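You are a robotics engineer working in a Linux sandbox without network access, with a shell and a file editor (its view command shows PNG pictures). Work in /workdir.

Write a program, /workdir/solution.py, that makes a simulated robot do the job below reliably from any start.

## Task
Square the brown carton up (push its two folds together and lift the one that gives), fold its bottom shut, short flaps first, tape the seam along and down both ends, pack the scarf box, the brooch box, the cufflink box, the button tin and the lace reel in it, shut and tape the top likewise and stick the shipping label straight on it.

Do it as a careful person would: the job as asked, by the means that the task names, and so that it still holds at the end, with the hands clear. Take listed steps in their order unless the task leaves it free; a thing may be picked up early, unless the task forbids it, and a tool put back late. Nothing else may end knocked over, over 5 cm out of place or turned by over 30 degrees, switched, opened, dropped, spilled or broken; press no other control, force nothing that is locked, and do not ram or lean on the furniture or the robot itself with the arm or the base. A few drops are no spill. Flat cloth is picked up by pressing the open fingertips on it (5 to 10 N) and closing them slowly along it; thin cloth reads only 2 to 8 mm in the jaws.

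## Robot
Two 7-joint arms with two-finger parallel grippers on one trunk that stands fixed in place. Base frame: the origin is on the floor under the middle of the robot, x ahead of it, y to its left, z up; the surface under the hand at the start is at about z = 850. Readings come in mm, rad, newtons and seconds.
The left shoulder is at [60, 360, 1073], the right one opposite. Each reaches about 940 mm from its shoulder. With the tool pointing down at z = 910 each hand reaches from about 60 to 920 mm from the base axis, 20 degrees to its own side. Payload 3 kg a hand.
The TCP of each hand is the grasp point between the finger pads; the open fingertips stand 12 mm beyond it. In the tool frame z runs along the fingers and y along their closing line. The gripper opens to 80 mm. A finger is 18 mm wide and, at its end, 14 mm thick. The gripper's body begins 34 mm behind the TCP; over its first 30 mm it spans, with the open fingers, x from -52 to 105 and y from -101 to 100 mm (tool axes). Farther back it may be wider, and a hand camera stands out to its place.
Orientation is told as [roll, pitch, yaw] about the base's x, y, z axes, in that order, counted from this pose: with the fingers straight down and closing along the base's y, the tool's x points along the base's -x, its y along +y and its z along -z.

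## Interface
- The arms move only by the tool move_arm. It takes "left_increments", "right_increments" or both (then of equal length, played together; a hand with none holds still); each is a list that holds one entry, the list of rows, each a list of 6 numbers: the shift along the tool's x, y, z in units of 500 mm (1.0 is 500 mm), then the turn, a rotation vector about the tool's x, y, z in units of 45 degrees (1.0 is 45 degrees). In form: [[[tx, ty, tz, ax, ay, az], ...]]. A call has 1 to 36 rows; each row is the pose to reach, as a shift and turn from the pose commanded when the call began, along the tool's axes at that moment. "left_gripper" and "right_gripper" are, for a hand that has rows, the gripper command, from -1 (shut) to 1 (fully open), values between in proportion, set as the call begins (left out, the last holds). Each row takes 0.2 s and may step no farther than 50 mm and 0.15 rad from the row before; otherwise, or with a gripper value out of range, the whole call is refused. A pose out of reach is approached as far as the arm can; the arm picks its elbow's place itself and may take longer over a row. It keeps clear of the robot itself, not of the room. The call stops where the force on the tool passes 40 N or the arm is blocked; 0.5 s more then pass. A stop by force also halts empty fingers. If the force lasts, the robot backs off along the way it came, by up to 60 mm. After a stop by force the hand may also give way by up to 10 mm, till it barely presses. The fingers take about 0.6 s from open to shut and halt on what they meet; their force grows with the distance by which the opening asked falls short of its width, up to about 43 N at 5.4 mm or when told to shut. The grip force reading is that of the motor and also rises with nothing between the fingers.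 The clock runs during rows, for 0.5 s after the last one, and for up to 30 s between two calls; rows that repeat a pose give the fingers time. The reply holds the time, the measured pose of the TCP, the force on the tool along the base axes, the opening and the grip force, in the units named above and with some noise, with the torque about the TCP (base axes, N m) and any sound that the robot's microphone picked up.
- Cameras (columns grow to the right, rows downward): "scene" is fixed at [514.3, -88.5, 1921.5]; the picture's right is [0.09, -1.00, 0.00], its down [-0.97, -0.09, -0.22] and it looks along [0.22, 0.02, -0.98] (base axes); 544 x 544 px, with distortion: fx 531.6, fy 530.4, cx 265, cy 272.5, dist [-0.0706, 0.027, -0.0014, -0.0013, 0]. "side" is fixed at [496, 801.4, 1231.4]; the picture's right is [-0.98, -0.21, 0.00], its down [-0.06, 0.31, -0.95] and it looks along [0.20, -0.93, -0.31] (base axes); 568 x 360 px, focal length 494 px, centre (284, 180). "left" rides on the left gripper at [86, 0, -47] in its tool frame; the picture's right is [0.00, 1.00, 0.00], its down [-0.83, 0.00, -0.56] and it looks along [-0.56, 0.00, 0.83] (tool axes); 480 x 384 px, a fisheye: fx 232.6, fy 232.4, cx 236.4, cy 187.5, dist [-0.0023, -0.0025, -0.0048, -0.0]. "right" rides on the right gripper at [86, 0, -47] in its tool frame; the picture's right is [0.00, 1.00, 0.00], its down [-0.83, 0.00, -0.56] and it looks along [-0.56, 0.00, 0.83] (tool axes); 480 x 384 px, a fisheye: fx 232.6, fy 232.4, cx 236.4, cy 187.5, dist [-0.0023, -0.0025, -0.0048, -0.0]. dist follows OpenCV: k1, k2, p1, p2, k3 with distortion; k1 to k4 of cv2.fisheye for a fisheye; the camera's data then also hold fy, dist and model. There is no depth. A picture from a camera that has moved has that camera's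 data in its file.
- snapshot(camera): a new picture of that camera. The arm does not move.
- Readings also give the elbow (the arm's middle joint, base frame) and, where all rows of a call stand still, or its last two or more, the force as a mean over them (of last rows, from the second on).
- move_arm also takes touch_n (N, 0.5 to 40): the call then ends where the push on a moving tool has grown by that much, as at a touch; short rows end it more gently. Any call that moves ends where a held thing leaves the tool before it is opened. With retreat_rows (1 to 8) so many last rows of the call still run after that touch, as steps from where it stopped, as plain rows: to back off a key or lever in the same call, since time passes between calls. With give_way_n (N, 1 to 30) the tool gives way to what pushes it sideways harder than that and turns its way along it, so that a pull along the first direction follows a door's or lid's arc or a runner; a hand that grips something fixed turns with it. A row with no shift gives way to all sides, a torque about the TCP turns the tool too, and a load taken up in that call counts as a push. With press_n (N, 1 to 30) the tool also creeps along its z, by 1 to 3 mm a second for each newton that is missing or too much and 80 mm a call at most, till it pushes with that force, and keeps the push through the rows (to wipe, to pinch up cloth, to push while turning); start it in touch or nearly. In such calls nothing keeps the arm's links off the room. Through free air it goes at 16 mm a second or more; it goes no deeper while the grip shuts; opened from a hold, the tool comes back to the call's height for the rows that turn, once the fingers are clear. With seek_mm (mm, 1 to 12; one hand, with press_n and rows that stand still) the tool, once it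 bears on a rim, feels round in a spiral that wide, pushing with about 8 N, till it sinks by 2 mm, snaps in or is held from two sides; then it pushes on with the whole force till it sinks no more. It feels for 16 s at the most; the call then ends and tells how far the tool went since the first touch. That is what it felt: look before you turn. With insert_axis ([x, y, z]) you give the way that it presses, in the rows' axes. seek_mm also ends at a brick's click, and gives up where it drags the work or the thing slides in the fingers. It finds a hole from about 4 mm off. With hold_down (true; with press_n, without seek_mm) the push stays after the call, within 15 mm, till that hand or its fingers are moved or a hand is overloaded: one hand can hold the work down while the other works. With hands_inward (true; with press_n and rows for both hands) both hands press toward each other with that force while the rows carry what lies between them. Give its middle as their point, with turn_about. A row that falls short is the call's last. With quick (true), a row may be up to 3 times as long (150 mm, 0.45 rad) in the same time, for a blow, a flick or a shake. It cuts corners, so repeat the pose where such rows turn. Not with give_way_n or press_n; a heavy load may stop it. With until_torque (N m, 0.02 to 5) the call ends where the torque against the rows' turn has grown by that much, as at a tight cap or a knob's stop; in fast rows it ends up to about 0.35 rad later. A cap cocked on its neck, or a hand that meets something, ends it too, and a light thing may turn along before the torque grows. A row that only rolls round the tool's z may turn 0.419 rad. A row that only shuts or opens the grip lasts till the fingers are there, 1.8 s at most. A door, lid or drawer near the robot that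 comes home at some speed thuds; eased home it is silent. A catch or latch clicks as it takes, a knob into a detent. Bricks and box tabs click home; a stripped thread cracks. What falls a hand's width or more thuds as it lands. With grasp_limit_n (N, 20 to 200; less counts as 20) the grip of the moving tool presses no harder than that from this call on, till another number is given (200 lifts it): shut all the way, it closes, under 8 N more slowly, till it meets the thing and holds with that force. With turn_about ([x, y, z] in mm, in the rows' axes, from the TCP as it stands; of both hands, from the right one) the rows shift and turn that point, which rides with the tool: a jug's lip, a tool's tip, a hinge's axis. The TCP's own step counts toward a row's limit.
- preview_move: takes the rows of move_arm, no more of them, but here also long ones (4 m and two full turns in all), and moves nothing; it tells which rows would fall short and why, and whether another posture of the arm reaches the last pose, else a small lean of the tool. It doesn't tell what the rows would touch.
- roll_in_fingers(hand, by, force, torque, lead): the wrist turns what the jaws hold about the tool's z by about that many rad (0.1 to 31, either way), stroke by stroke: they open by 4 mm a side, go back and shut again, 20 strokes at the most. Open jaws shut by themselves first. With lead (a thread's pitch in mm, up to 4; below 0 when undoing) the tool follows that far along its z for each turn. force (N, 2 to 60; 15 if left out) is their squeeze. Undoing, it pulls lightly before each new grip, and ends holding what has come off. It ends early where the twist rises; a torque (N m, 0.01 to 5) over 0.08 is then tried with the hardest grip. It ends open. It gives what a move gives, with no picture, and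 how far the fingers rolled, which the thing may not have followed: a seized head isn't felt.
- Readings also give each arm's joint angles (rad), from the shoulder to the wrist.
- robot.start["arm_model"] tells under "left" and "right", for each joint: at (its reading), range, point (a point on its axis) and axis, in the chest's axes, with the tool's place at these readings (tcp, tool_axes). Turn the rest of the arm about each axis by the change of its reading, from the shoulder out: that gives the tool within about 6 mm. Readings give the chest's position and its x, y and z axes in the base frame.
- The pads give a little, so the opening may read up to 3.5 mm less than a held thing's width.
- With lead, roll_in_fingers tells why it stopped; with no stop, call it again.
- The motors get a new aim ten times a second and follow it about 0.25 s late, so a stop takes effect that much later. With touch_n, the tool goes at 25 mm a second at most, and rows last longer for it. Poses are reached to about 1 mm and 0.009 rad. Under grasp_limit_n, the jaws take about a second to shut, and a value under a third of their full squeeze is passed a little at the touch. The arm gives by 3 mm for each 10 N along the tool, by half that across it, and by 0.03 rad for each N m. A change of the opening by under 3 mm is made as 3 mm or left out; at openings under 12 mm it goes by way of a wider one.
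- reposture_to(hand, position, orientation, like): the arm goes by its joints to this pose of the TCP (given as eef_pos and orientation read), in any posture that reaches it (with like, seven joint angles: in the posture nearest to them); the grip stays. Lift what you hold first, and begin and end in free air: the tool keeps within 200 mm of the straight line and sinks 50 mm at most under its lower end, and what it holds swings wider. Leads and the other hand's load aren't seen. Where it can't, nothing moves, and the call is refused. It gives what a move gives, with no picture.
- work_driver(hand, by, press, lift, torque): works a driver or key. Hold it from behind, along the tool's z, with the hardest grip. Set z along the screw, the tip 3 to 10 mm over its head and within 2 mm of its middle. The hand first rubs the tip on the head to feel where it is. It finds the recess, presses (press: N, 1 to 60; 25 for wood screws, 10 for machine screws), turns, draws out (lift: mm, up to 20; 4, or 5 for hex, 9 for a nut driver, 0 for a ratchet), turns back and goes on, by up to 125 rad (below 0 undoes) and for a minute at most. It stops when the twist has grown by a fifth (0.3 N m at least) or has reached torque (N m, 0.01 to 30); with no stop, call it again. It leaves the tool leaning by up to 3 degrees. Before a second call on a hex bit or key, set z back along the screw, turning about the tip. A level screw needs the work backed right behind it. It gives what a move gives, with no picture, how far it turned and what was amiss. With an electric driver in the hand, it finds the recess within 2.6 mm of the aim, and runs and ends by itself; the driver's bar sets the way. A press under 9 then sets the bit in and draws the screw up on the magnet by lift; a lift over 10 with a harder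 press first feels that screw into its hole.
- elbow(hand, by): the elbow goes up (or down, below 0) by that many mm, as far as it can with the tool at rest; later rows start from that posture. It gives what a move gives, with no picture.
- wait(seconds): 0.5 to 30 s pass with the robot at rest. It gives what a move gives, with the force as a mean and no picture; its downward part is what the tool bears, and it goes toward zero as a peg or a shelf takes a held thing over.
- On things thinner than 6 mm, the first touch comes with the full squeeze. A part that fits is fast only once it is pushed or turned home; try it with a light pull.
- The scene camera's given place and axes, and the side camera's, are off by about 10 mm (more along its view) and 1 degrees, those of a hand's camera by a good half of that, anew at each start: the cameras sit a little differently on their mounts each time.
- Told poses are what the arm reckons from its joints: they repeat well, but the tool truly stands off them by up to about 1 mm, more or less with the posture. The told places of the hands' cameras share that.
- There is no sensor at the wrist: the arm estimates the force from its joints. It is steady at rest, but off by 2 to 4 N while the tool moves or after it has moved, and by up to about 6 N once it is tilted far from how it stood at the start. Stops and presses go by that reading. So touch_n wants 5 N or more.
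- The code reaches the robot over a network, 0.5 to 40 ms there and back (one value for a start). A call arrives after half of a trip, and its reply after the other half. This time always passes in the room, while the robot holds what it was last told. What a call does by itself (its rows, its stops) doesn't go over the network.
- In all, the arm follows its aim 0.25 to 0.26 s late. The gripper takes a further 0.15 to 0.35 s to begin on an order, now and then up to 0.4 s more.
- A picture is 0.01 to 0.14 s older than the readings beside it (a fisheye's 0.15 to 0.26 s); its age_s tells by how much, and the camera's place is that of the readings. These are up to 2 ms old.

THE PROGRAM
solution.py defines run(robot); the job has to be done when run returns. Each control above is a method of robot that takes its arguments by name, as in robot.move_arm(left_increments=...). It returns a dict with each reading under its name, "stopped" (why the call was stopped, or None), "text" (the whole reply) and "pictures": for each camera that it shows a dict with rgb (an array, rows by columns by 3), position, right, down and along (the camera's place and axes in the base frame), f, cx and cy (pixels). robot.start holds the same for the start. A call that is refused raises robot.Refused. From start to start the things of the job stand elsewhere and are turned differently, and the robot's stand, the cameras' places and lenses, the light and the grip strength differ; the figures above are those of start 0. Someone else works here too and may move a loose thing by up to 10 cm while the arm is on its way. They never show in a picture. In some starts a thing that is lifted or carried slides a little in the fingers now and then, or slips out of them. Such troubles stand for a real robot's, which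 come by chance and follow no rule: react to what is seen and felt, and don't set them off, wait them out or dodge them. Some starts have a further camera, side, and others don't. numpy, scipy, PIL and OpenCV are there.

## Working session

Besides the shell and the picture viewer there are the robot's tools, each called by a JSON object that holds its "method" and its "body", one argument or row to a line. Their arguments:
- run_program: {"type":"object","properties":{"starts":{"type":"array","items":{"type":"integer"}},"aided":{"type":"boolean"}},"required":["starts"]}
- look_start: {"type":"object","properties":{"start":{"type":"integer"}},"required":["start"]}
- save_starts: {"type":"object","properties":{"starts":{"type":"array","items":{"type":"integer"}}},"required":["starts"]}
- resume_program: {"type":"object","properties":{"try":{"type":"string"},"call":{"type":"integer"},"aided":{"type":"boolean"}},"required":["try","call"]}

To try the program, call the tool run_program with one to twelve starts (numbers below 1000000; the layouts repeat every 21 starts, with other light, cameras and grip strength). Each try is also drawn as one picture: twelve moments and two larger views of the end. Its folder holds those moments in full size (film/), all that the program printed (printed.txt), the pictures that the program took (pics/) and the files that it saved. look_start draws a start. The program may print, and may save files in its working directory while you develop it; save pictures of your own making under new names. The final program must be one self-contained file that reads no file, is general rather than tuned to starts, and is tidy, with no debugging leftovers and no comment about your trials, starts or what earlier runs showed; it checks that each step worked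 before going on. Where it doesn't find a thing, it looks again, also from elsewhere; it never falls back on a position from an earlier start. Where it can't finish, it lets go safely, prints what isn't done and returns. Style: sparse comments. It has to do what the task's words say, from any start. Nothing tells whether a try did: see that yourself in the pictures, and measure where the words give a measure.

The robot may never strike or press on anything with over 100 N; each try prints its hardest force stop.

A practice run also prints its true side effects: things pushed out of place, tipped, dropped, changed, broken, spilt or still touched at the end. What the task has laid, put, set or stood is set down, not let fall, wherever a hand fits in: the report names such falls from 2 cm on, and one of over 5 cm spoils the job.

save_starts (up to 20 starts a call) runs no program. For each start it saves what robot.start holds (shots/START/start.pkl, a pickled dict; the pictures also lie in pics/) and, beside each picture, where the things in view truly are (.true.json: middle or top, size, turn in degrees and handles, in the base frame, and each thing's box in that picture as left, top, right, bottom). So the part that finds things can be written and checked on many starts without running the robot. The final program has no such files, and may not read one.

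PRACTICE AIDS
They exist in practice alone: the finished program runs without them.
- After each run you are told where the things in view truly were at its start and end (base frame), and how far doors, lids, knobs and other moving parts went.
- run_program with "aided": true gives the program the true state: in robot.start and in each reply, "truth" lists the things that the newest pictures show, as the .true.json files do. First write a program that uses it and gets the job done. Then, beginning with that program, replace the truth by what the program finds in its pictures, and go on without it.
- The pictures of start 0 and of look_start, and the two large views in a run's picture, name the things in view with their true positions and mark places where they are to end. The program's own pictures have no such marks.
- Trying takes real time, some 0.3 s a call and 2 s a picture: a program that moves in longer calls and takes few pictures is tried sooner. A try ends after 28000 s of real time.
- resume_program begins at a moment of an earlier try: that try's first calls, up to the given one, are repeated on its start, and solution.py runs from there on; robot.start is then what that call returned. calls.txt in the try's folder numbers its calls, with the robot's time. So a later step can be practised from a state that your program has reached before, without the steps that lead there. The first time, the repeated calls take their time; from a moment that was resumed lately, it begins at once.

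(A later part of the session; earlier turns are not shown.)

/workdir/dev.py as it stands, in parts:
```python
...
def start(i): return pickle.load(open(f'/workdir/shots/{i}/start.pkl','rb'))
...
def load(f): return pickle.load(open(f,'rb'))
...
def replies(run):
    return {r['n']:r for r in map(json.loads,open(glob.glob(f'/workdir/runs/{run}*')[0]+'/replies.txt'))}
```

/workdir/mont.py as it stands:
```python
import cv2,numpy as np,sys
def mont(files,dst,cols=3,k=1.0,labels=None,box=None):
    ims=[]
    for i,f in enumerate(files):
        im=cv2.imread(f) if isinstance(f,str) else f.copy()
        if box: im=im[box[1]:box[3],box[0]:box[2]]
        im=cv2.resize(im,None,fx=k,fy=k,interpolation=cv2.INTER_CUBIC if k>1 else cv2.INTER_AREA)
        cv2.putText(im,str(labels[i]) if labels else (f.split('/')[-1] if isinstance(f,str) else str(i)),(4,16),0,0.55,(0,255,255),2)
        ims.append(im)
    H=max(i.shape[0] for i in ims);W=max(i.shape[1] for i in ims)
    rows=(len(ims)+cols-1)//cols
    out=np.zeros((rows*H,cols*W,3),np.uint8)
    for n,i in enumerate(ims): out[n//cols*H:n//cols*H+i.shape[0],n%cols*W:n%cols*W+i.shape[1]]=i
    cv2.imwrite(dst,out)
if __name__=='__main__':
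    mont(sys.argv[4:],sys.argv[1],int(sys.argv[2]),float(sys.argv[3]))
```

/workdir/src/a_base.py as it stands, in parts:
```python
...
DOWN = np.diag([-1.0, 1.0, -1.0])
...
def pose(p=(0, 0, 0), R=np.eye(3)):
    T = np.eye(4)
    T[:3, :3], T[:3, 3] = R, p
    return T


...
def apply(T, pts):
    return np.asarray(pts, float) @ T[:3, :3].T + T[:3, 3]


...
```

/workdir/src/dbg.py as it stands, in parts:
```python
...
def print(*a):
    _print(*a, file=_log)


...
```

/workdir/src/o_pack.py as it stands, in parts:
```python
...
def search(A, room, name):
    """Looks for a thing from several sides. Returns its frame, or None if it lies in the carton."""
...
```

View /workdir/runs/073_start27/film.png

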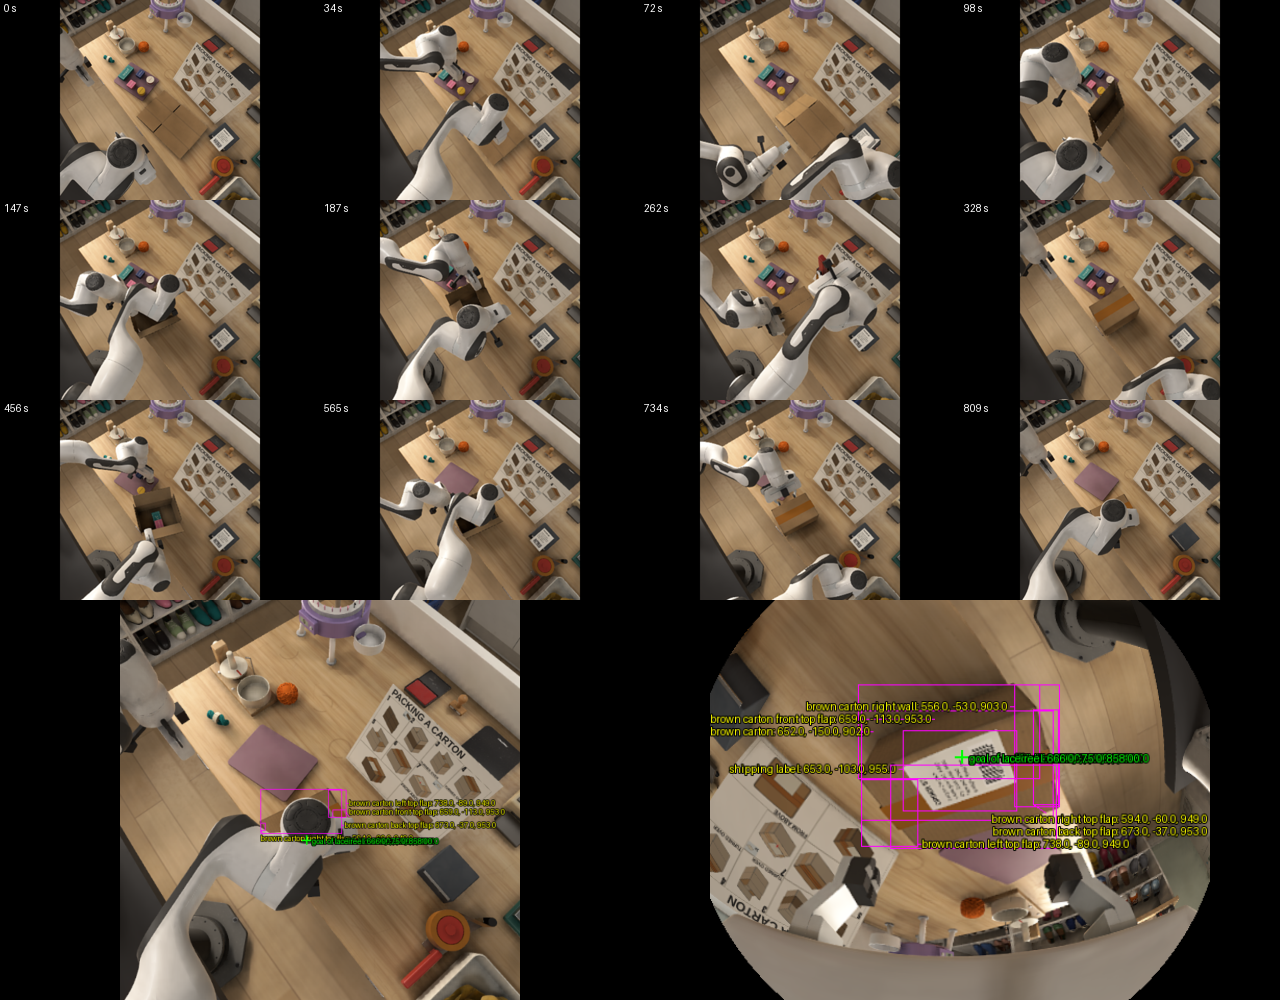

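```bash
cd /workdir && cat lg.py | head -30; for s in 27 37 24; do echo == $s; grep -E 'tape_end|tape_seam:(992|993|999|100[0-9])|heard' runs/073_start$s/log.txt | sed 's/ ::.*//; s/|l [^|]*|r/|r/' | cut -c1-150; done
```

```text
"""lg.py RUN [-a] [from to] : short (or whole) log of the runs that match."""
import sys,re,glob
a=sys.argv[1:]; full='-a' in a; a=[x for x in a if x!='-a']
for d in sorted(glob.glob(f'/workdir/runs/{a[0]}*')):
    print('#####',d.split('/')[-1])
    L=open(d+'/log.txt').read().split('\n'); n=0
    fail=next((i for i,l in enumerate(L) if l.startswith('FAILED')),None)
    for i,l in enumerate(L):
        m=re.match(r'#(\d+)',l)
        if m: n=int(m.group(1))
        if len(a)==2 and not re.search(a[1],l): continue
        if len(a)>2 and not int(a[1])<=n<=int(a[2]): continue
        if m and not full and len(a)==1:
            F=[abs(int(x)) for f in re.findall(r'F\[([^\]]*)\]',l) for x in f.split()]
            if not ('//' in re.sub(r'// heard: (rip|snap|, )+','',l) or max(F+[0])>19 or (fail and fail-4<=i)): continue
        print(re.sub(r'\[ +','[',re.sub(' +',' ',l))[:260])
== 27
#129 264s tape_end:972 |r [834 -83 1163] F[-1 2 -6] w22.0
#130 266s tape_end:973 |r [815 -82 1163] F[3 2 -6] w22.0
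#131 270s tape_end:975 |r [809 -81 1215] F[3 3 -8] w22.4 // heard: rip, rip
#132 273s tape_seam:992 |r [769 -78 1227] F[3 3 -3] w22.5 // heard: rip
#133 276s tape_seam:993 |r [664 -68 1224] F[1 1 2] w24.1 // heard: rip, rip
#136 288s tape_seam:999 |r [511 -55 1220] F[1 1 2] w23.9 // heard: rip, rip, rip, rip
#137 291s tape_seam:1000 |r [412 -47 1164] F[-1 1 -6] w22.5
#138 292s tape_end:972 |r [380 -44 1120] F[1 2 -5] w22.5
#139 294s tape_end:973 |r [398 -45 1119] F[-7 3 -6] w23.2 // heard: rip
#140 297s tape_end:975 |r [402 -46 1072] F[-6 2 -4] w23.9 // heard: rip
#141 298s tape_seam:1002 |r [385 -44 1078] F[0 1 -7] w23.9
#142 302s tape_seam:1003 |r [434 -249 1268] F[-1 3 -8] w22.4 // heard: snap
#143 303s tape_seam:1004 |r [434 -249 1268] F[-2 2 -6] w22.4
#330 685s tape_end:972 |r [828 -100 1091] F[0 2 -6] w22.0
#331 686s tape_end:973 |r [809 -97 1092] F[3 1 -6] w22.1
#332 690s tape_end:975 |r [805 -97 1144] F[3 2 -8] w22.4 // heard: rip, snap, rip, rip
#333 693s tape_seam:992 |r [766 -89 1156] F[4 1 -4] w22.3 // heard: rip
#334 697s tape_seam:993 |r [660 -72 1154] F[2 2 2] w23.4 // heard: rip, rip
#337 709s tape_seam:999 |r [509 -46 1149] F[1 2 3] w23.2 // heard: rip, rip, rip, rip
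#338 711s tape_seam:1000 |r [411 -30 1093] F[1 3 -5] w22.5
#339 713s tape_end:972 |r [379 -24 1049] F[-1 3 -5] w22.5
#340 714s tape_end:973 |r [397 -27 1048] F[-5 3 -6] w23.1 // heard: rip
#341 718s tape_end:975 |r [403 -28 1002] F[-4 3 -4] w24.2 // heard: rip, snap, rip
#342 719s tape_seam:1002 |r [387 -25 1007] F[0 2 -6] w24.2
#343 722s tape_seam:1003 |r [416 -234 1196] F[-1 3 -6] w22.1 // heard: snap
#344 724s tape_seam:1004 |r [417 -233 1196] F[-1 3 -6] w22.1
== 37
#130 268s tape_end:972 |r [834 -58 1165] F[-2 2 -2] w22.1
#131 270s tape_end:973 |r [814 -55 1164] F[2 2 -2] w22.1
#132 273s tape_end:975 |r [808 -56 1216] F[4 0 -3] w22.1 // heard: rip, rip
#133 277s tape_seam:992 |r [769 -50 1228] F[4 1 -1] w22.1 // heard: rip
#134 280s tape_seam:993 |r [664 -37 1228] F[0 2 6] w22.1 // heard: rip, rip
#137 292s tape_seam:999 |r [511 -20 1224] F[1 2 7] w22.1 // heard: rip, rip, rip, rip
#138 294s tape_seam:1000 |r [413 -8 1165] F[-2 4 -3] w22.1
#139 296s tape_end:972 |r [381 -4 1121] F[-2 2 -2] w22.1
#140 298s tape_end:973 |r [399 -5 1121] F[-9 4 -3] w22.8 // heard: rip
#141 301s tape_end:975 |r [404 -6 1074] F[-10 3 -3] w23.8 // heard: rip
#142 302s tape_seam:1002 |r [387 -5 1079] F[-2 2 -3] w23.1
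#143 305s tape_seam:1003 |r [428 -211 1268] F[-1 2 -4] w22.1 // heard: snap
#144 307s tape_seam:1004 |l [677 26 1106] F[0 0 -1] w79.9
#202 438s put_in:1157 |l [680 289 1075] F[0 0 0] w26.4 // heard: thud // stopped in row 10 (left hand): the held thing left the tool; the commanded po
#332 698s tape_end:972 |r [821 -67 1091] F[-2 2 -2] w22.1
#333 700s tape_end:973 |r [802 -64 1091] F[5 1 -2] w22.1 // heard: rip
#334 703s tape_end:975 |r [798 -63 1142] F[4 1 -3] w22.4 // heard: snap, rip, rip
#335 707s tape_seam:992 |r [758 -56 1154] F[4 0 -1] w22.4 // heard: rip
#336 710s tape_seam:993 |r [652 -36 1154] F[0 1 5] w22.8 // heard: rip, rip
#339 722s tape_seam:999 |r [502 -9 1150] F[0 3 6] w22.4 // heard: rip, rip, rip, rip
#340 725s tape_seam:1000 |r [405 8 1092] F[0 3 -4] w22.1
#341 726s tape_end:972 |r [372 14 1047] F[-3 2 -3] w22.1
#342 728s tape_end:973 |r [390 11 1048] F[-9 4 -2] w22.1 // heard: rip
#343 731s tape_end:975 |r [394 9 1000] F[-10 3 -3] w22.8 // heard: rip, snap, rip
#344 732s tape_seam:1002 |r [377 13 1006] F[-2 2 -3] w22.4
#345 736s tape_seam:1003 |r [407 -195 1195] F[0 3 -3] w22.1 // heard: snap
#346 737s tape_seam:1004 |l [671 24 1033] F[1 -1 0] w79.9
== 24
#130 266s tape_end:972 |r [831 -98 1163] F[-2 1 -6] w22.0
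#131 268s tape_end:973 |r [812 -96 1163] F[2 -1 -5] w22.0
#132 271s tape_end:975 |r [806 -96 1216] F[4 0 -7] w22.1 // heard: rip, rip
#133 274s tape_seam:992 |r [768 -90 1229] F[5 0 -2] w22.1 // heard: rip
#134 278s tape_seam:993 |r [662 -75 1228] F[0 0 6] w22.8 // heard: rip, rip
#137 290s tape_seam:999 |r [511 -53 1224] F[1 0 6] w22.6 // heard: rip, rip, rip, rip
#138 293s tape_seam:1000 |r [413 -38 1164] F[-1 1 -4] w22.1
#139 294s tape_end:972 |r [380 -34 1119] F[-1 0 -4] w22.1
#140 296s tape_end:973 |r [398 -35 1119] F[-12 2 -5] w22.6 // heard: rip
#141 299s tape_end:975 |r [400 -36 1072] F[-9 2 -4] w22.8 // heard: rip
#142 300s tape_seam:1002 |r [384 -34 1078] F[0 2 -5] w22.1
#143 304s tape_seam:1003 |r [422 -241 1267] F[-2 2 -6] w22.1 // heard: snap
#144 305s tape_seam:1004 |l [679 -13 1104] F[0 -1 0] w79.6
#320 671s tape_end:972 |r [825 -106 1093] F[-2 1 -5] w22.0
#321 673s tape_end:973 |r [807 -103 1094] F[7 0 -5] w22.0 // heard: rip
#322 676s tape_end:975 |r [802 -103 1148] F[2 1 -4] w22.3 // heard: rip, rip
#323 680s tape_seam:992 |r [762 -94 1158] F[0 0 -3] w22.0
#324 683s tape_seam:993 |r [657 -74 1154] F[-2 0 2] w22.0 // heard: rip, rip
#327 696s tape_seam:999 |r [507 -45 1148] F[-3 0 -5] w22.0 // heard: rip, rip, rip, rip
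#328 698s tape_seam:1000 |r [410 -25 1093] F[-2 1 -4] w22.0
#329 699s tape_end:972 |r [378 -20 1049] F[-1 1 -5] w22.0
#330 701s tape_end:973 |r [395 -23 1049] F[-11 3 -7] w22.0 // heard: rip
#331 704s tape_end:975 |r [399 -23 1001] F[-10 4 -2] w22.1 // heard: rip, snap, rip
#332 705s tape_seam:1002 |r [383 -20 1008] F[-1 0 -6] w22.1
#333 709s tape_seam:1003 |r [409 -230 1195] F[-4 1 -5] w22.1 // heard: snap
#334 710s tape_seam:1004 |r [410 -230 1196] F[-3 1 -6] w22.1
```

```bash
cd /workdir && cat > q.py <<'E'
import sys,json,re,glob,numpy as np
np.set_printoptions(precision=2,suppress=True,linewidth=200)
d=glob.glob(f'runs/{sys.argv[1]}*')[0]; h=sys.argv[2]
for l in open(d+'/replies.txt'):
    r=json.loads(l)
    if re.search(sys.argv[3],r['where']) and (len(sys.argv)<5 or int(sys.argv[4])<=r['n']<=int(sys.argv[5])): print(r['n'],r['where'],np.round(r[h+'_eef_pos']).astype(int),np.array(r[h+'_joint angles']),np.round(r[h+'_elbow']).astype(int))
E
python3 q.py 073_start23 right 'take_gun:941|tape_' ; python3 q.py 073_start27 right 'take_gun:941|tape_' 0 200; python3 - <<'E'
import pickle,numpy as np
np.set_printoptions(precision=2,suppress=True,linewidth=200)
s=pickle.load(open('/workdir/shots/1/start.pkl','rb'))
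print(np.array(s['arm_model']['right']['range']).T)
E
```

```text
128 take_gun:941 [ 694 -372  908] [ 0.06  0.37 -0.08  2.15  0.04  0.26  0.02] [ 251 -354 1338]
129 tape_seam:989 [ 852  -56 1259] [-0.02  1.07  0.85  0.46  0.36  1.16  1.74] [ 365 -305 1175]
130 tape_seam:990 [ 852  -58 1259] [-0.03  1.07  0.85  0.46  0.37  1.16  1.74] [ 365 -306 1176]
131 tape_end:972 [ 856  -58 1164] [-0.23  1.07  0.99  0.86  0.35  0.97  1.66] [ 367 -359 1185]
132 tape_end:973 [ 838  -56 1164] [-0.32  0.99  1.03  1.07  0.4   0.88  1.61] [ 355 -384 1211]
133 tape_end:975 [ 831  -56 1216] [-0.31  0.93  1.02  1.03  0.4   0.91  1.66] [ 347 -378 1228]
134 tape_seam:992 [ 792  -50 1229] [-0.5   0.81  1.18  1.35  0.44  0.7   1.48] [ 317 -413 1267]
135 tape_seam:993 [ 687  -36 1228] [-0.87  0.68  1.53  1.85  0.61  0.43  1.26] [ 254 -461 1316]
136 tape_seam:996 [ 687  -35 1228] [-0.87  0.68  1.53  1.85  0.61  0.43  1.26] [ 253 -461 1316]
137 tape_seam:998 [ 687  -36 1228] [-0.87  0.68  1.53  1.85  0.61  0.43  1.26] [ 253 -461 1316]
138 tape_seam:999 [ 535  -17 1224] [-1.25  0.75  2.03  2.34  0.73  0.11  1.18] [ 190 -514 1330]
139 tape_seam:1000 [ 437   -4 1164] [-1.04  1.05  2.    2.72  0.48 -0.54  0.86] [ 255 -544 1259]
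140 tape_end:972 [ 428   -3 1152] [-1.12  0.83  1.87  2.78 -0.08 -0.57  1.36] [ 226 -521 1303]
126 take_gun:941 [ 657 -494  908] [-0.1   0.32 -0.1   2.22  0.38  0.27 -0.54] [ 236 -386 1347]
127 tape_seam:989 [ 832  -83 1258] [0.11 0.75 0.07 0.84 1.16 1.26 1.48] [ 333 -323 1248]
128 tape_seam:990 [ 831  -82 1258] [0.11 0.75 0.07 0.84 1.16 1.26 1.48] [ 333 -323 1248]
129 tape_end:972 [ 834  -83 1163] [0.13 0.77 0.04 1.01 1.23 1.24 1.37] [ 336 -322 1243]
130 tape_end:973 [ 815  -82 1163] [0.13 0.67 0.04 1.17 1.25 1.2  1.3 ] [ 318 -323 1270]
131 tape_end:975 [ 809  -81 1215] [0.13 0.62 0.04 1.13 1.22 1.23 1.38] [ 309 -324 1281]
132 tape_seam:992 [ 769  -78 1227] [0.14 0.42 0.07 1.41 1.28 1.11 1.14] [ 262 -326 1327]
133 tape_seam:993 [ 664  -68 1224] [0.16 0.08 0.11 1.88 1.41 1.   0.89] [ 165 -334 1381]
134 tape_seam:996 [ 664  -68 1225] [0.16 0.08 0.11 1.88 1.41 1.   0.89] [ 165 -334 1381]
135 tape_seam:998 [ 664  -68 1225] [0.16 0.08 0.11 1.88 1.41 1.   0.89] [ 165 -334 1381]
136 tape_seam:999 [ 511  -55 1220] [ 0.23 -0.35  0.17  2.35  1.55  0.89  0.78] [  25 -354 1398]
137 tape_seam:1000 [ 412  -47 1164] [ 0.33 -0.6   0.26  2.7   2.02  0.75  0.04] [ -55 -377 1378]
138 tape_end:972 [ 380  -44 1120] [ 0.32 -0.64  0.36  2.83  2.32  0.81 -0.41] [ -69 -372 1373]
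139 tape_end:973 [ 398  -45 1119] [ 0.29 -0.58  0.34  2.79  2.28  0.83 -0.4 ] [ -51 -364 1380]
140 tape_end:975 [ 402  -46 1072] [ 0.26 -0.46  0.35  2.82  2.36  0.92 -0.56] [ -15 -350 1391]
141 tape_seam:1002 [ 385  -44 1078] [ 0.29 -0.53  0.36  2.85  2.38  0.88 -0.52] [ -36 -358 1385]
142 tape_seam:1003 [ 434 -249 1268] [ 0.11 -0.75 -0.22  2.56  1.16  1.25  0.85] [ -93 -395 1360]
143 tape_seam:1004 [ 434 -249 1268] [ 0.11 -0.75 -0.22  2.56  1.16  1.25  0.85] [ -93 -395 1360]
[[-2.86 -1.73 -2.86  0.1  -2.86 -0.58 -3.65]
 [ 2.86  1.73  2.86  3.04  2.86  3.12  2.08]]
```

```bash
cd /workdir && for s in 27 37 24; do echo == $s; grep -E '^SEEN|^===|^ROOM' runs/073_start$s/log.txt | cut -c1-140 | tail -n +13; done; ls runs/073_start27/film runs/073_start27/*.png | head -60 | tr '\n' ' '
```

```text
== 27
=== 1 open_carton t=14.1
SEEN p11 flat [ 700.9 -104.2  -89. ] err [-0.8 -2.1  0. ] score 0.52 cpu 0.6
SEEN p12 tube [ 703.  -104.7  -87.5] 41 score 0.36 err [ 0.6 -1.3  1.2] -1 cpu 1.1
SEEN p14 carton [678.5 -74.3  15. ] [52  2 -1  1  0] score 0.28 err [-0.7 -0.3 -0.2] [-1.  2. -1.  1.  0.] cpu 1.4
=== 2 shut_bottom t=128.5
SEEN p15 carton [674.2 -74.5 -10.8] [ 86  58  63  -8 -34] score 0.42 err [-0.3 -0.4  0.2] [ 0. -1.  1. -4. -1.] cpu 0.5
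SEEN p16 carton [680.5 -71.2  -4.9] [88 90 90 93 93] score 0.40 err [0.4 0.4 0.3] [-1.  0.  0.  4.  4.] cpu 0.2
=== 3 tape_bottom t=233.2
SEEN p17 gun [ 751.  -543.7    0.3] err [0.  0.3 0.3] score 0.47 cpu 0.2
SEEN p18 gun [ 750.1 -543.3    0.5] err [-0.9  0.7  0.5] score 0.52 cpu 0.2
SEEN p19 carton [675.3 -72.1  -4.9] [91 90 90 81 86] score 0.35 err [-4.  -1.7  0.5] [  1.   0.   0. -10.  -4.] cpu 0.2
=== 4 turn_up t=332.4
SEEN p21 carton [674.5 -76.3   0. ] [91  1  2  0  5] score 0.28 err [-2.8 -1.1  0.3] [ 1.  1.  2. -0.  4.] cpu 1.1
=== 5 fill t=395.1
SEEN p22 thing scarf box [709.9 285.5  15.8] err [-1.2 -0.2 -0.2] score 0.38 cpu 0.2
SEEN p23 thing brooch box [696.  241.2  13.6] err [-3.4 -9.3 -0.4] score 0.32 cpu 0.1
SEEN p24 thing brooch box [697.  254.7  13.6] err [-1.1 -0.1 -0.4] score 0.36 cpu 0.1
SEEN p25 thing cufflink box [779.5 216.2  16. ] err [-0.7 -0.7  0. ] score 0.29 cpu 0.1
SEEN p26 thing cufflink box [781.  216.5  17.7] err [4.3 0.3 0.7] score 0.29 cpu 0.1
SEEN p26 thing cufflink box [776.  216.   16.8] err [-0.7  1.2 -0.2] score 0.28 cpu 0.1
SEEN p27 thing cufflink box [777.  214.   17.7] err [-0.3 -1.   0.7] score 0.28 cpu 0.1
SEEN p28 thing button tin [708.5 112.2   0. ] err [ -1.7  -0.4 -16. ] score 0.34 cpu 0.1
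SEEN p29 thing lace reel [802.  136.7   0. ] err [ -0.1  -0.3 -16. ] score 0.41 cpu 0.1
=== 6 shut_top t=531.2
SEEN p30 carton [675.5 -74.6 -10.6] [ 90  60  61  -2 -34] score 0.42 err [-1.3 -0.4  0.5] [-0.  0.  2.  0. -1.] cpu 0.5
SEEN p31 carton [674.5 -75.1  -9.4] [90 90 90 88 87] score 0.40 err [-2.  -1.3  0.3] [-0.  0. nan  0. -0.] cpu 0.2
=== 7 tape_top t=651.3
SEEN p32 gun [ 755.5 -544.6    0.2] err None score 0.52 cpu 0.2
SEEN p33 gun [ 755.6 -544.4    0.6] err [-0.4  1.6  0.6] score 0.51 cpu 0.3
SEEN p34 carton [672.7 -77.   -9. ] [90 90 90 84 86] score 0.34 err [-3.7 -2.8  0.9] [-0.  0.  0. -6. -4.] cpu 0.3
=== 8 label t=752.3
SEEN p35 label [ 876.9 -424.6   -0.7] err [2.9 0.5 0.3] score 0.73 cpu 0.1
SEEN p36 carton [661.7 -77.  -10.6] [90 90 90 84 81] score 0.40 err [-3.1 -3.3  0.4] [-0.  0.  0. -7. -9.] cpu 0.2
=== end t=809.3
== 37
=== 1 open_carton t=16.6
SEEN p11 flat [699.8  16.9 -89.9] err None score 0.49 cpu 0.6
SEEN p12 tube [695.6  16.9 -90.1] 42 score 0.38 err [ 0.3 -2.3 -0.7] -2 cpu 1.0
SEEN p14 carton [675.2 -41.8  14.5] [54  1 -1  0  0] score 0.30 err [ 0.5 -1.6 -0.7] [-0.  1. -1. -0.  0.] cpu 1.5
=== 2 shut_bottom t=128.2
SEEN p15 carton [675.1 -39.4 -11.2] [ 85  59  64  -8 -35] score 0.43 err [1.1 0.2 0.2] [-1. -1. -0. -4. -2.] cpu 0.5
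SEEN p16 carton [679.7 -39.3  -6.5] [88 90 90 94 88] score 0.44 err [ 1.3 -0.9  0.7] [-1.  0.  0.  4. -2.] cpu 0.2
=== 3 tape_bottom t=235.3
SEEN p17 gun [ 752.4 -394.3   -0.3] err [ 1.4 -0.3 -0.3] score 0.51 cpu 0.3
SEEN p18 gun [ 751.9 -394.9   -0.2] err [ 0.9 -0.9 -0.2] score 0.51 cpu 0.2
SEEN p19 carton [676.  -35.9  -6.5] [89 90 90 85 82] score 0.40 err [-2.9 -0.1  0.5] [ 0.  0.  0. -6. -9.] cpu 0.3
=== 4 turn_up t=335.4
SEEN p21 carton [677.5 -40.   -0.7] [91 -1  3  1  3] score 0.31 err [ 2.1 -0.7  0.2] [ 0. -1.  3. -0.  1.] cpu 1.2
=== 5 fill t=398.4
SEEN p22 thing scarf box [614.7 379.6 -94.2] err [-0.4 -0.8  0.8] score 0.40 cpu 0.2
SEEN p23 thing brooch box [696.  324.9  86. ] err [ 0. -1.  1.] score 0.36 cpu 0.2
SEEN p24 thing brooch box [688.  301.  -56.2] err [ 0.3 -5.   0.8] score 0.37 cpu 0.2
SEEN p24 thing brooch box [684.5 298.  -55.4] err [-0.3 -0.4  1.6] score 0.36 cpu 0.1
SEEN p25 thing brooch box [686.  298.  -57.1] err [-1.1 -1.7 -0.1] score 0.38 cpu 0.1
SEEN p26 thing cufflink box [703.5 420.4  85.9] err [-0.5 -0.6 -0.1] score 0.30 cpu 0.1
SEEN p27 thing button tin [725.  327.9   0. ] err [ -0.1  -0.  -86. ] score 0.38 cpu 0.1
SEEN p28 thing button tin [725.  327.4   0. ] err [ -0.6  -0.1 -86. ] score 0.43 cpu 0.1
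SEEN p29 thing lace reel [786.5 414.4   0. ] err [  0.6  -1.5 -85. ] score 0.37 cpu 0.1
=== 6 shut_top t=543.9
SEEN p30 carton [669.1 -39.9 -11. ] [ 90  60  62  -2 -33] score 0.43 err [0.2 0.  0.4] [-1.  2.  2.  1. -1.] cpu 0.5
SEEN p31 carton [668.6 -40.6 -10.2] [91 90 90 89 92] score 0.45 err [-2. -1. -0.] [ 0.  0. nan  0.  4.] cpu 0.2
=== 7 tape_top t=665.2
SEEN p32 gun [ 754.7 -394.8   -1.1] err None score 0.54 cpu 0.3
SEEN p33 gun [ 755.6 -395.4   -0.9] err [ 2.6 -0.4  0.1] score 0.55 cpu 0.2
SEEN p34 carton [669.8 -42.   -9.3] [91 90 90 84 86] score 0.38 err [-1.9 -2.3  0.7] [-0.  0.  0. -6. -4.] cpu 0.3
=== 8 label t=766.8
SEEN p35 label [ 861.8 -273.     3.5] err [ 0.8 -0.   0.5] score 0.74 cpu 0.1
SEEN p36 carton [668.8 -41.5  -9.7] [90 90 90 84 83] score 0.43 err [-2.2 -2.2  0.2] [-1.  0.  0. -6. -7.] cpu 0.3
=== end t=816.3
== 24
=== 1 open_carton t=14.3
SEEN p11 flat [ 697.2 -109.6  -90.4] err [ 0.6  1.2 -0.4] score 0.46 cpu 0.5
SEEN p12 tube [ 693.6 -111.7  -89.7] 42 score 0.32 err [ 3.2 -3.4  0.8] -1 cpu 1.0
SEEN p14 carton [675.9 -81.7  14.5] [54  2 -2  0  0] score 0.31 err [ 0.2 -1.8 -0.7] [-0.  2. -2.  0.  0.] cpu 1.3
=== 2 shut_bottom t=126.4
SEEN p15 carton [676.1 -78.  -11. ] [ 85  61  62  -7 -35] score 0.41 err [ 0.5 -0.1 -0.2] [-0.  1.  0. -4. -2.] cpu 0.5
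SEEN p16 carton [679.6 -77.8  -8.3] [88 90 90 93 89] score 0.40 err [1.9 0.7 0.1] [-1.  0.  0.  3. -1.] cpu 0.2
=== 3 tape_bottom t=234.4
SEEN p17 gun [ 730.  -508.5    6.6] err [ 1.9 -0.8 -0.4] score 0.56 cpu 0.2
SEEN p18 gun [ 729.3 -508.7    7.1] err [ 1.2 -0.9  0.1] score 0.57 cpu 0.2
SEEN p19 carton [675.4 -77.3  -7.8] [90 90 90 81 82] score 0.34 err [-3.4 -1.9  0.1] [ 0.  0.  0. -9. -9.] cpu 0.3
=== 4 turn_up t=335.4
SEEN p21 carton [678.9 -79.6   0.2] [90 -2  3  1  5] score 0.32 err [ 1.4 -0.5  0.3] [-0. -2.  3.  0.  3.] cpu 1.2
=== 5 fill t=399.4
SEEN p22 thing scarf box [781.6 150.   48.1] err [1.  0.4 0.1] score 0.37 cpu 0.2
SEEN p23 thing brooch box [750.5 243.2  48.5] err [ 0.2 -0.5  0.5] score 0.44 cpu 0.2
SEEN p24 thing cufflink box [687.  170.7  48.9] err [0.3 1.6 0.9] score 0.24 cpu 0.1
SEEN p25 thing button tin [688.5 298.2   0. ] err [  1.    0.2 -48. ] score 0.42 cpu 0.1
SEEN p26 thing lace reel [624.5 226.7   0. ] err [  0.6  -0.1 -48. ] score 0.39 cpu 0.1
=== 6 shut_top t=517.5
SEEN p27 carton [674.  -78.5 -11.2] [ 90  62  61  -5 -33] score 0.43 err [ 0.4 -0.5 -0.1] [-0.  2.  1. -2. -1.] cpu 0.5
SEEN p28 carton [674.1 -77.4 -11. ] [90 90 90 89 89] score 0.43 err [-0.2  0.3 -0.6] [-0. nan  0.  1.  1.] cpu 0.2
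=== 7 tape_top t=637.4
SEEN p29 gun [ 733.  -506.6    6. ] err [ 0.9 -0.7 -1. ] score 0.59 cpu 0.3
SEEN p30 gun [ 733.7 -506.7    6.3] err [ 1.6 -0.9 -0.7] score 0.60 cpu 0.2
SEEN p31 carton [672.3 -80.3 -10.1] [91 90 90 85 86] score 0.36 err [-2.7 -2.8 -0.1] [-0.  0.  0. -6. -5.] cpu 0.3
=== 8 label t=739.3
SEEN p32 label [ 939.3 -440.1   -7.4] err [ 1.5 -1.9 -0.4] score 0.74 cpu 0.1
SEEN p33 carton [664.8 -79.3 -10.3] [90 90 90 82 80] score 0.39 err [-2.1 -2.4  0.4] [ -1.   0.   0.  -8. -10.] cpu 0.2
=== end t=796.0
runs/073_start27/film.png runs/073_start27/p01_left.png runs/073_start27/p02_right.png runs/073_start27/p03_left.png runs/073_start27/p04_right.png runs/073_start27/p05_left.png runs/073_start27/p06_right.png runs/073_start27/p07_left.png runs/073_start27/p08_right.png runs/073_start27/p09_left.png runs/073_start27/p10_right.png runs/073_start27/p11_right.png runs/073_start27/p12_left.png runs/073_start27/p13_left.png runs/073_start27/p14_right.png runs/073_start27/p15_right.png runs/073_start27/p16_right.png runs/073_start27/p17_right.png runs/073_start27/p18_right.png runs/073_start27/p19_right.png runs/073_start27/p20_left.png runs/073_start27/p21_right.png runs/073_start27/p22_left.png runs/073_start27/p23_left.png runs/073_start27/p24_left.png runs/073_start27/p25_left.png runs/073_start27/p26_left.png runs/073_start27/p27_left.png runs/073_start27/p28_left.png runs/073_start27/p29_left.png runs/073_start27/p30_right.png runs/073_start27/p31_right.png runs/073_start27/p32_right.png runs/073_start27/p33_right.png runs/073_start27/p34_right.png runs/073_start27/p35_right.png runs/073_start27/p36_right.png  runs/073_start27/film: 00_0s.png 01_34s.png 02_72s.png 03_98s.png 04_147s.png 05_187s.png 06_262s.png 07_328s.png 08_456s.png 09_565s.png 10_734s.png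 11_809s.png 
```

```bash
cd /workdir && python3 mont.py v/a.png 3 1.0 runs/073_start27/p19_right.png runs/073_start27/p34_right.png runs/073_start27/p36_right.png runs/073_start24/p19_right.png runs/073_start24/p31_right.png runs/073_start24/p33_right.png 2>&1 | tail -2; sed -n '/=== 8 label/,$p' runs/073_start27/log.txt | cut -c1-190 | sed 's/:: W.* at/@/'
```

```text
=== 8 label t=752.3
#358 754s reach_out:1188 |r [618 -160 1160] F[-1 1 -2] w79.9 @ [677 -75 902] 170
#359 758s reach_out:1188 reposture_to |r [695 -412 1158] F[0 1 1] w79.9 q[0.6 0.3 -1. 1.7 -2.3 -0.5 0.8] @ [678 -75 902] 170
#360 759s take_label:1194 |r [755 -412 1058] F[0 1 1] w79.9 @ [678 -75 902] 170
SEEN p35 label [ 876.9 -424.6   -0.7] err [2.9 0.5 0.3] score 0.73 cpu 0.1
#362 761s take_label:1196 |r [798 -414 949] F[-1 1 0] w44.0 @ [678 -75 902] 170
#363 762s take_label:1197 |r [828 -415 938] F[0 1 0] w44.0 @ [678 -75 902] 170
#364 764s take_label:1198 |r [832 -415 945] F[3 2 8] w0.6 g24 @ [678 -75 902] 170
#365 767s take_label:1199 |r [808 -414 998] F[1 1 0] w0.6 @ [678 -75 902] 170
#366 769s take_label:1200 |r [769 -414 1087] F[0 1 0] w0.6 @ [678 -75 902] 170
#367 771s reach_out:1188 |r [620 -414 1160] F[1 1 1] w0.6 @ [677 -75 902] 170
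#368 778s reach_out:1188 reposture_to |r [619 -186 1162] F[-1 0 2] w0.6 q[1.3 -0.3 -0.9 2.3 -1.6 0.6 0.1] @ [677 -75 902] 170
#369 780s stick_label:1213 |r [619 -87 1072] F[0 -1 1] w0.6 @ [677 -75 902] 170
#370 784s stick_label:1214 |r [623 -87 999] F[0 0 2] w0.6 @ [677 -75 902] 170
#371 786s stick_label:1215 |r [626 -87 982] F[1 1 1] w0.6 @ [678 -76 902] 170
#372 788s stick_label:1216 |r [626 -87 982] F[1 1 1] w14.6 @ [678 -76 902] 170
#373 790s stick_label:1218 |r [569 -79 1051] F[0 1 -2] w14.6 @ [666 -75 902] 169
#374 792s stick_label:1219 |r [568 -78 1160] F[1 0 0] w14.6 @ [666 -75 902] 169
#375 794s stick_label:1219 reposture_to |r [619 -96 1157] F[-1 0 -1] w14.6 q[0. 0.2 0.5 1.6 -0.1 1.3 0.7] @ [666 -75 902] 169
#376 796s stick_label:1220 |r [620 -95 997] F[-1 2 1] w30.5 @ [666 -75 902] 169
#377 798s stick_label:1222 |r [620 -96 967] F[-5 -1 12] w30.5 @ [666 -75 902] 169
#378 798s stick_label:1223 |r [620 -96 974] F[0 0 0] w30.5 @ [666 -75 902] 169
#379 801s stick_label:1222 |r [664 -103 967] F[-5 -1 10] w30.5 @ [666 -75 902] 169
#380 802s stick_label:1223 |r [664 -102 975] F[0 1 -1] w30.5 @ [666 -75 902] 169
#381 805s stick_label:1222 |r [708 -110 967] F[-3 -1 10] w30.7 @ [666 -75 902] 169
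#382 805s stick_label:1223 |r [709 -110 974] F[0 1 0] w30.5 @ [666 -75 902] 169
#383 806s stick_label:1224 |r [664 -104 1067] F[0 1 1] w30.5 @ [666 -75 902] 169
#384 809s watch:816 |r [616 -162 1137] F[1 3 -1] w79.9 @ [666 -75 902] 169
SEEN p36 carton [661.7 -77.  -10.6] [90 90 90 84 81] score 0.40 err [-3.1 -3.3  0.4] [-0.  0.  0. -7. -9.] cpu 0.2
=== end t=809.3
```

View /workdir/v/a.png

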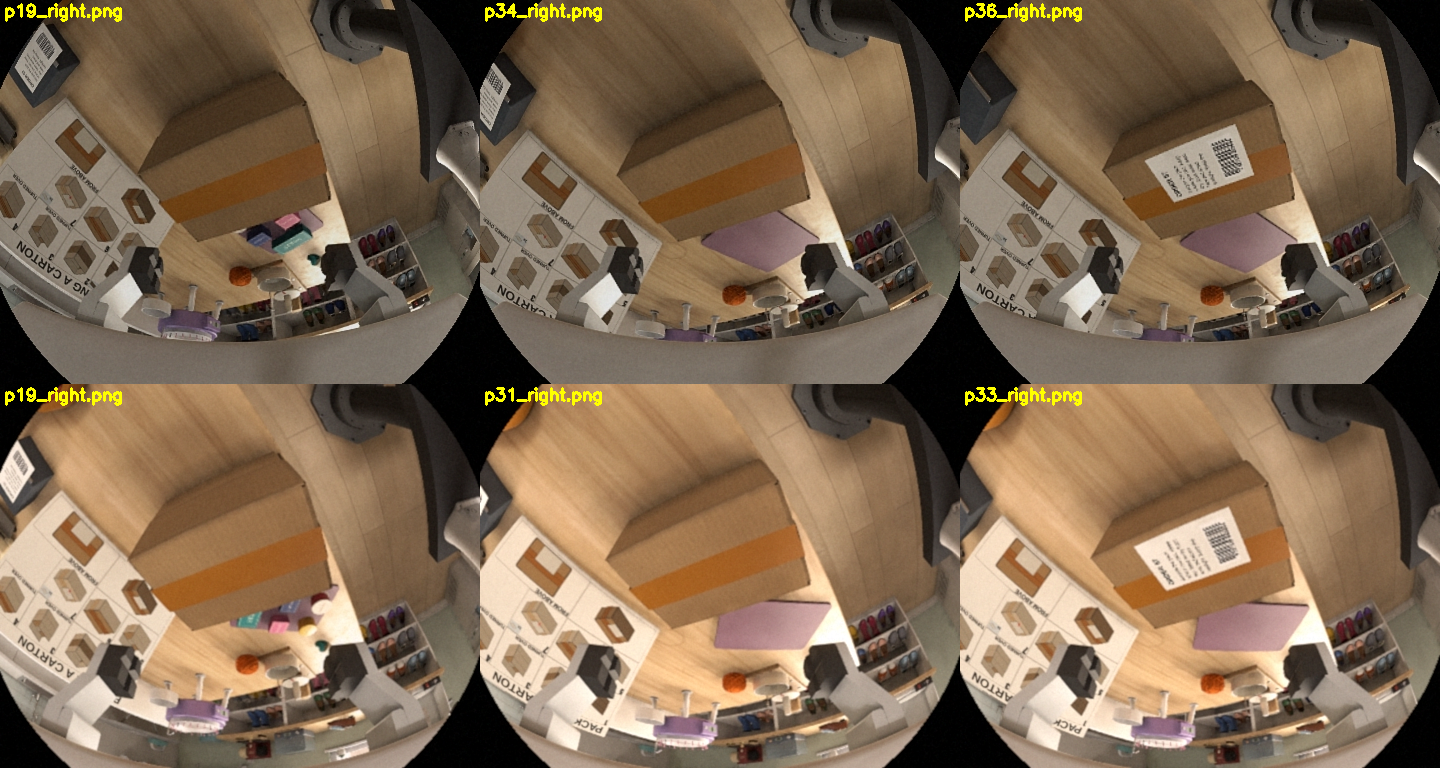

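```bash
cd /workdir && for s in 27 37 24; do python3 lg.py 073_start$s | grep '^#' | cut -c1-230; done; cat > t26.py <<'E'
exec(open('dev.py').read())
import glob,json
for d in sorted(glob.glob('runs/07*')):
    if not os.path.exists(d+'/replies.txt'): continue
    R=[json.loads(l) for l in open(d+'/replies.txt')]
    S=[r for r in R if r['where'].startswith('square_up')]
    if len(S)<4: continue
    out=[]
    for r in S[1:4]:
        for h,c in (('left',(-9,0,12)),('right',(9,0,12))):
            T=pose(r[h+'_eef_pos'],Rotation.from_euler('xyz',r[h+'_orientation']).as_matrix()@DOWN)
            out.append(f"{h[0]}{apply(T,c)[2]-850:5.1f} F{r[h+'_force'][1]:3.0f}")
    print(d[5:],' '.join(out))
E
sed -i '1a import os' t26.py; python3 t26.py; sed -n '/=== 1/,/square_up:701/p' runs/073_start22/log.txt | cut -c1-170 | sed 's/:: W.* at/@/'
```

```text
##### 073_start27
#19 29s slide_flat:685 |r [738 -186 874] F[-2 1 2] w79.9 // stopped in row 5 (right hand): the force on the tool changed by as much as was asked; the commanded pose now lies on the row's lin :: W2 b[- -0 - 0] t[- -0 0 0] at [734 -
#213 460s put_in:1156 |l [771 235 972] F[-2 -1 0] w0.0 // stopped in row 4 (left hand): the held thing left the tool; the commanded pose is now the measured one :: W90 t[-0 -0 -51 -] at [677 -95 902] 156
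##### 073_start37
#20 29s slide_flat:685 |r [668 -42 875] F[-1 0 2] w79.9 // stopped in row 5 (right hand): the force on the tool changed by as much as was asked; the commanded pose now lies on the row's lin :: W2 b[- -0 0 0] t[- -0 0 0] at [670 -1
#202 438s put_in:1157 |l [680 289 1075] F[0 0 0] w26.4 // heard: thud // stopped in row 10 (left hand): the held thing left the tool; the commanded pose is now the measured one :: W89 t[0 0 -51 -] at [675 -36 902] 157
#348 744s put_gun:949 |r [661 -344 894] F[-7 -2 31] w21.8 :: W89 at [673 -40 902] 170
##### 073_start24
#20 28s slide_flat:685 |r [676 -216 875] F[0 -2 2] w79.9 // stopped in row 4 (right hand): the force on the tool changed by as much as was asked; the commanded pose now lies on the row's lin :: W2 b[0 - 0 0] t[0 - 0 0] at [675 -19
072_start22 l  4.0 F  1 r  8.6 F -1 l  3.7 F  9 r  8.7 F-12 l  3.6 F  8 r 54.7 F-10
072_start23 l  3.4 F  1 r  7.7 F  0 l  3.8 F 15 r  8.6 F-14 l  3.6 F 13 r 55.2 F-11
072_start27 l  3.8 F -0 r  8.6 F  1 l  4.0 F 11 r  8.6 F-12 l  3.9 F 10 r 55.4 F -9
072_start37 l  3.6 F  0 r  8.3 F  1 l  3.3 F 13 r  9.1 F-14 l  3.4 F 10 r 55.7 F -9
073_start22 l  3.7 F  0 r  9.4 F -0 l  3.1 F 15 r  9.5 F-15 l  3.6 F  0 r 54.1 F  2
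073_start23 l  3.9 F  1 r  8.5 F  0 l  3.9 F 13 r  9.2 F-15 l  3.7 F 11 r 56.1 F-10
073_start24 l  4.1 F  1 r  8.4 F -1 l  2.8 F 14 r  9.5 F-15 l  2.6 F 11 r 55.6 F-12
073_start25 l  3.3 F -2 r  7.6 F -1 l  2.7 F 15 r  9.0 F-15 l  2.9 F 12 r 56.1 F-10
073_start27 l  4.0 F -0 r  7.9 F  0 l  4.1 F 12 r  8.7 F-13 l  4.0 F  9 r 55.2 F -8
073_start37 l  3.6 F -0 r  7.9 F  0 l  3.4 F 13 r  8.9 F-12 l  3.5 F 11 r 55.7 F -9
=== 1 open_carton t=16.3
#20 28s slide_flat:684 |r [706 -180 884] F[0 -1 1] w80.1 @ [714 -157 856] -106 v[96 -28 0]
#21 29s slide_flat:685 |r [706 -179 875] F[0 1 0] w80.1 // stopped in row 5 (right hand): the force on the tool changed by as much as was asked; the commanded pose now li
#22 34s slide_flat:688 |r [700 -184 875] F[-2 1 7] w80.1 @ [702 -161 856] -95 v[100 -9 0]
#23 35s slide_flat:689 |r [700 -185 931] F[1 0 2] w80.1 @ [702 -161 856] -95 v[100 -9 0]
#24 37s open_carton:1264 |r [642 -180 1090] F[0 1 0] w80.1 @ [701 -161 856] -95 v[100 -9 1]
SEEN p11 flat [708.4 -85.1 -95.1] err [-0.9 -0.7 -0.1] score 0.47 cpu 0.5
#26 40s slide_flat:684 |r [700 -185 884] F[-1 0 1] w80.1 @ [702 -161 856] -95 v[100 -9 0]
#27 41s slide_flat:685 |r [700 -185 874] F[1 -2 2] w80.1 // stopped in row 4 (right hand): the force on the tool changed by as much as was asked; the commanded pose now l
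#28 42s slide_flat:688 |r [701 -184 875] F[2 -1 5] w80.1 @ [701 -160 856] -92 v[100 -3 0]
#29 44s slide_flat:689 |r [700 -184 932] F[1 0 0] w80.1 @ [701 -160 856] -92 v[100 -3 0]
#30 45s open_carton:1264 |r [642 -180 1090] F[2 1 0] w80.1 @ [701 -160 856] -92 v[100 -3 1]
SEEN p12 flat [702.1 -83.7 -91.2] err [-1.3 -0.9 -0.2] score 0.48 cpu 0.6
#32 51s square_up:701 |l [704 48 931] F[1 0 2] w0.0 g31 |r [696 -367 930] F[-2 0 1] w0.0 g30 @ [701 -160 856] -92 v[100 -3 1]
```

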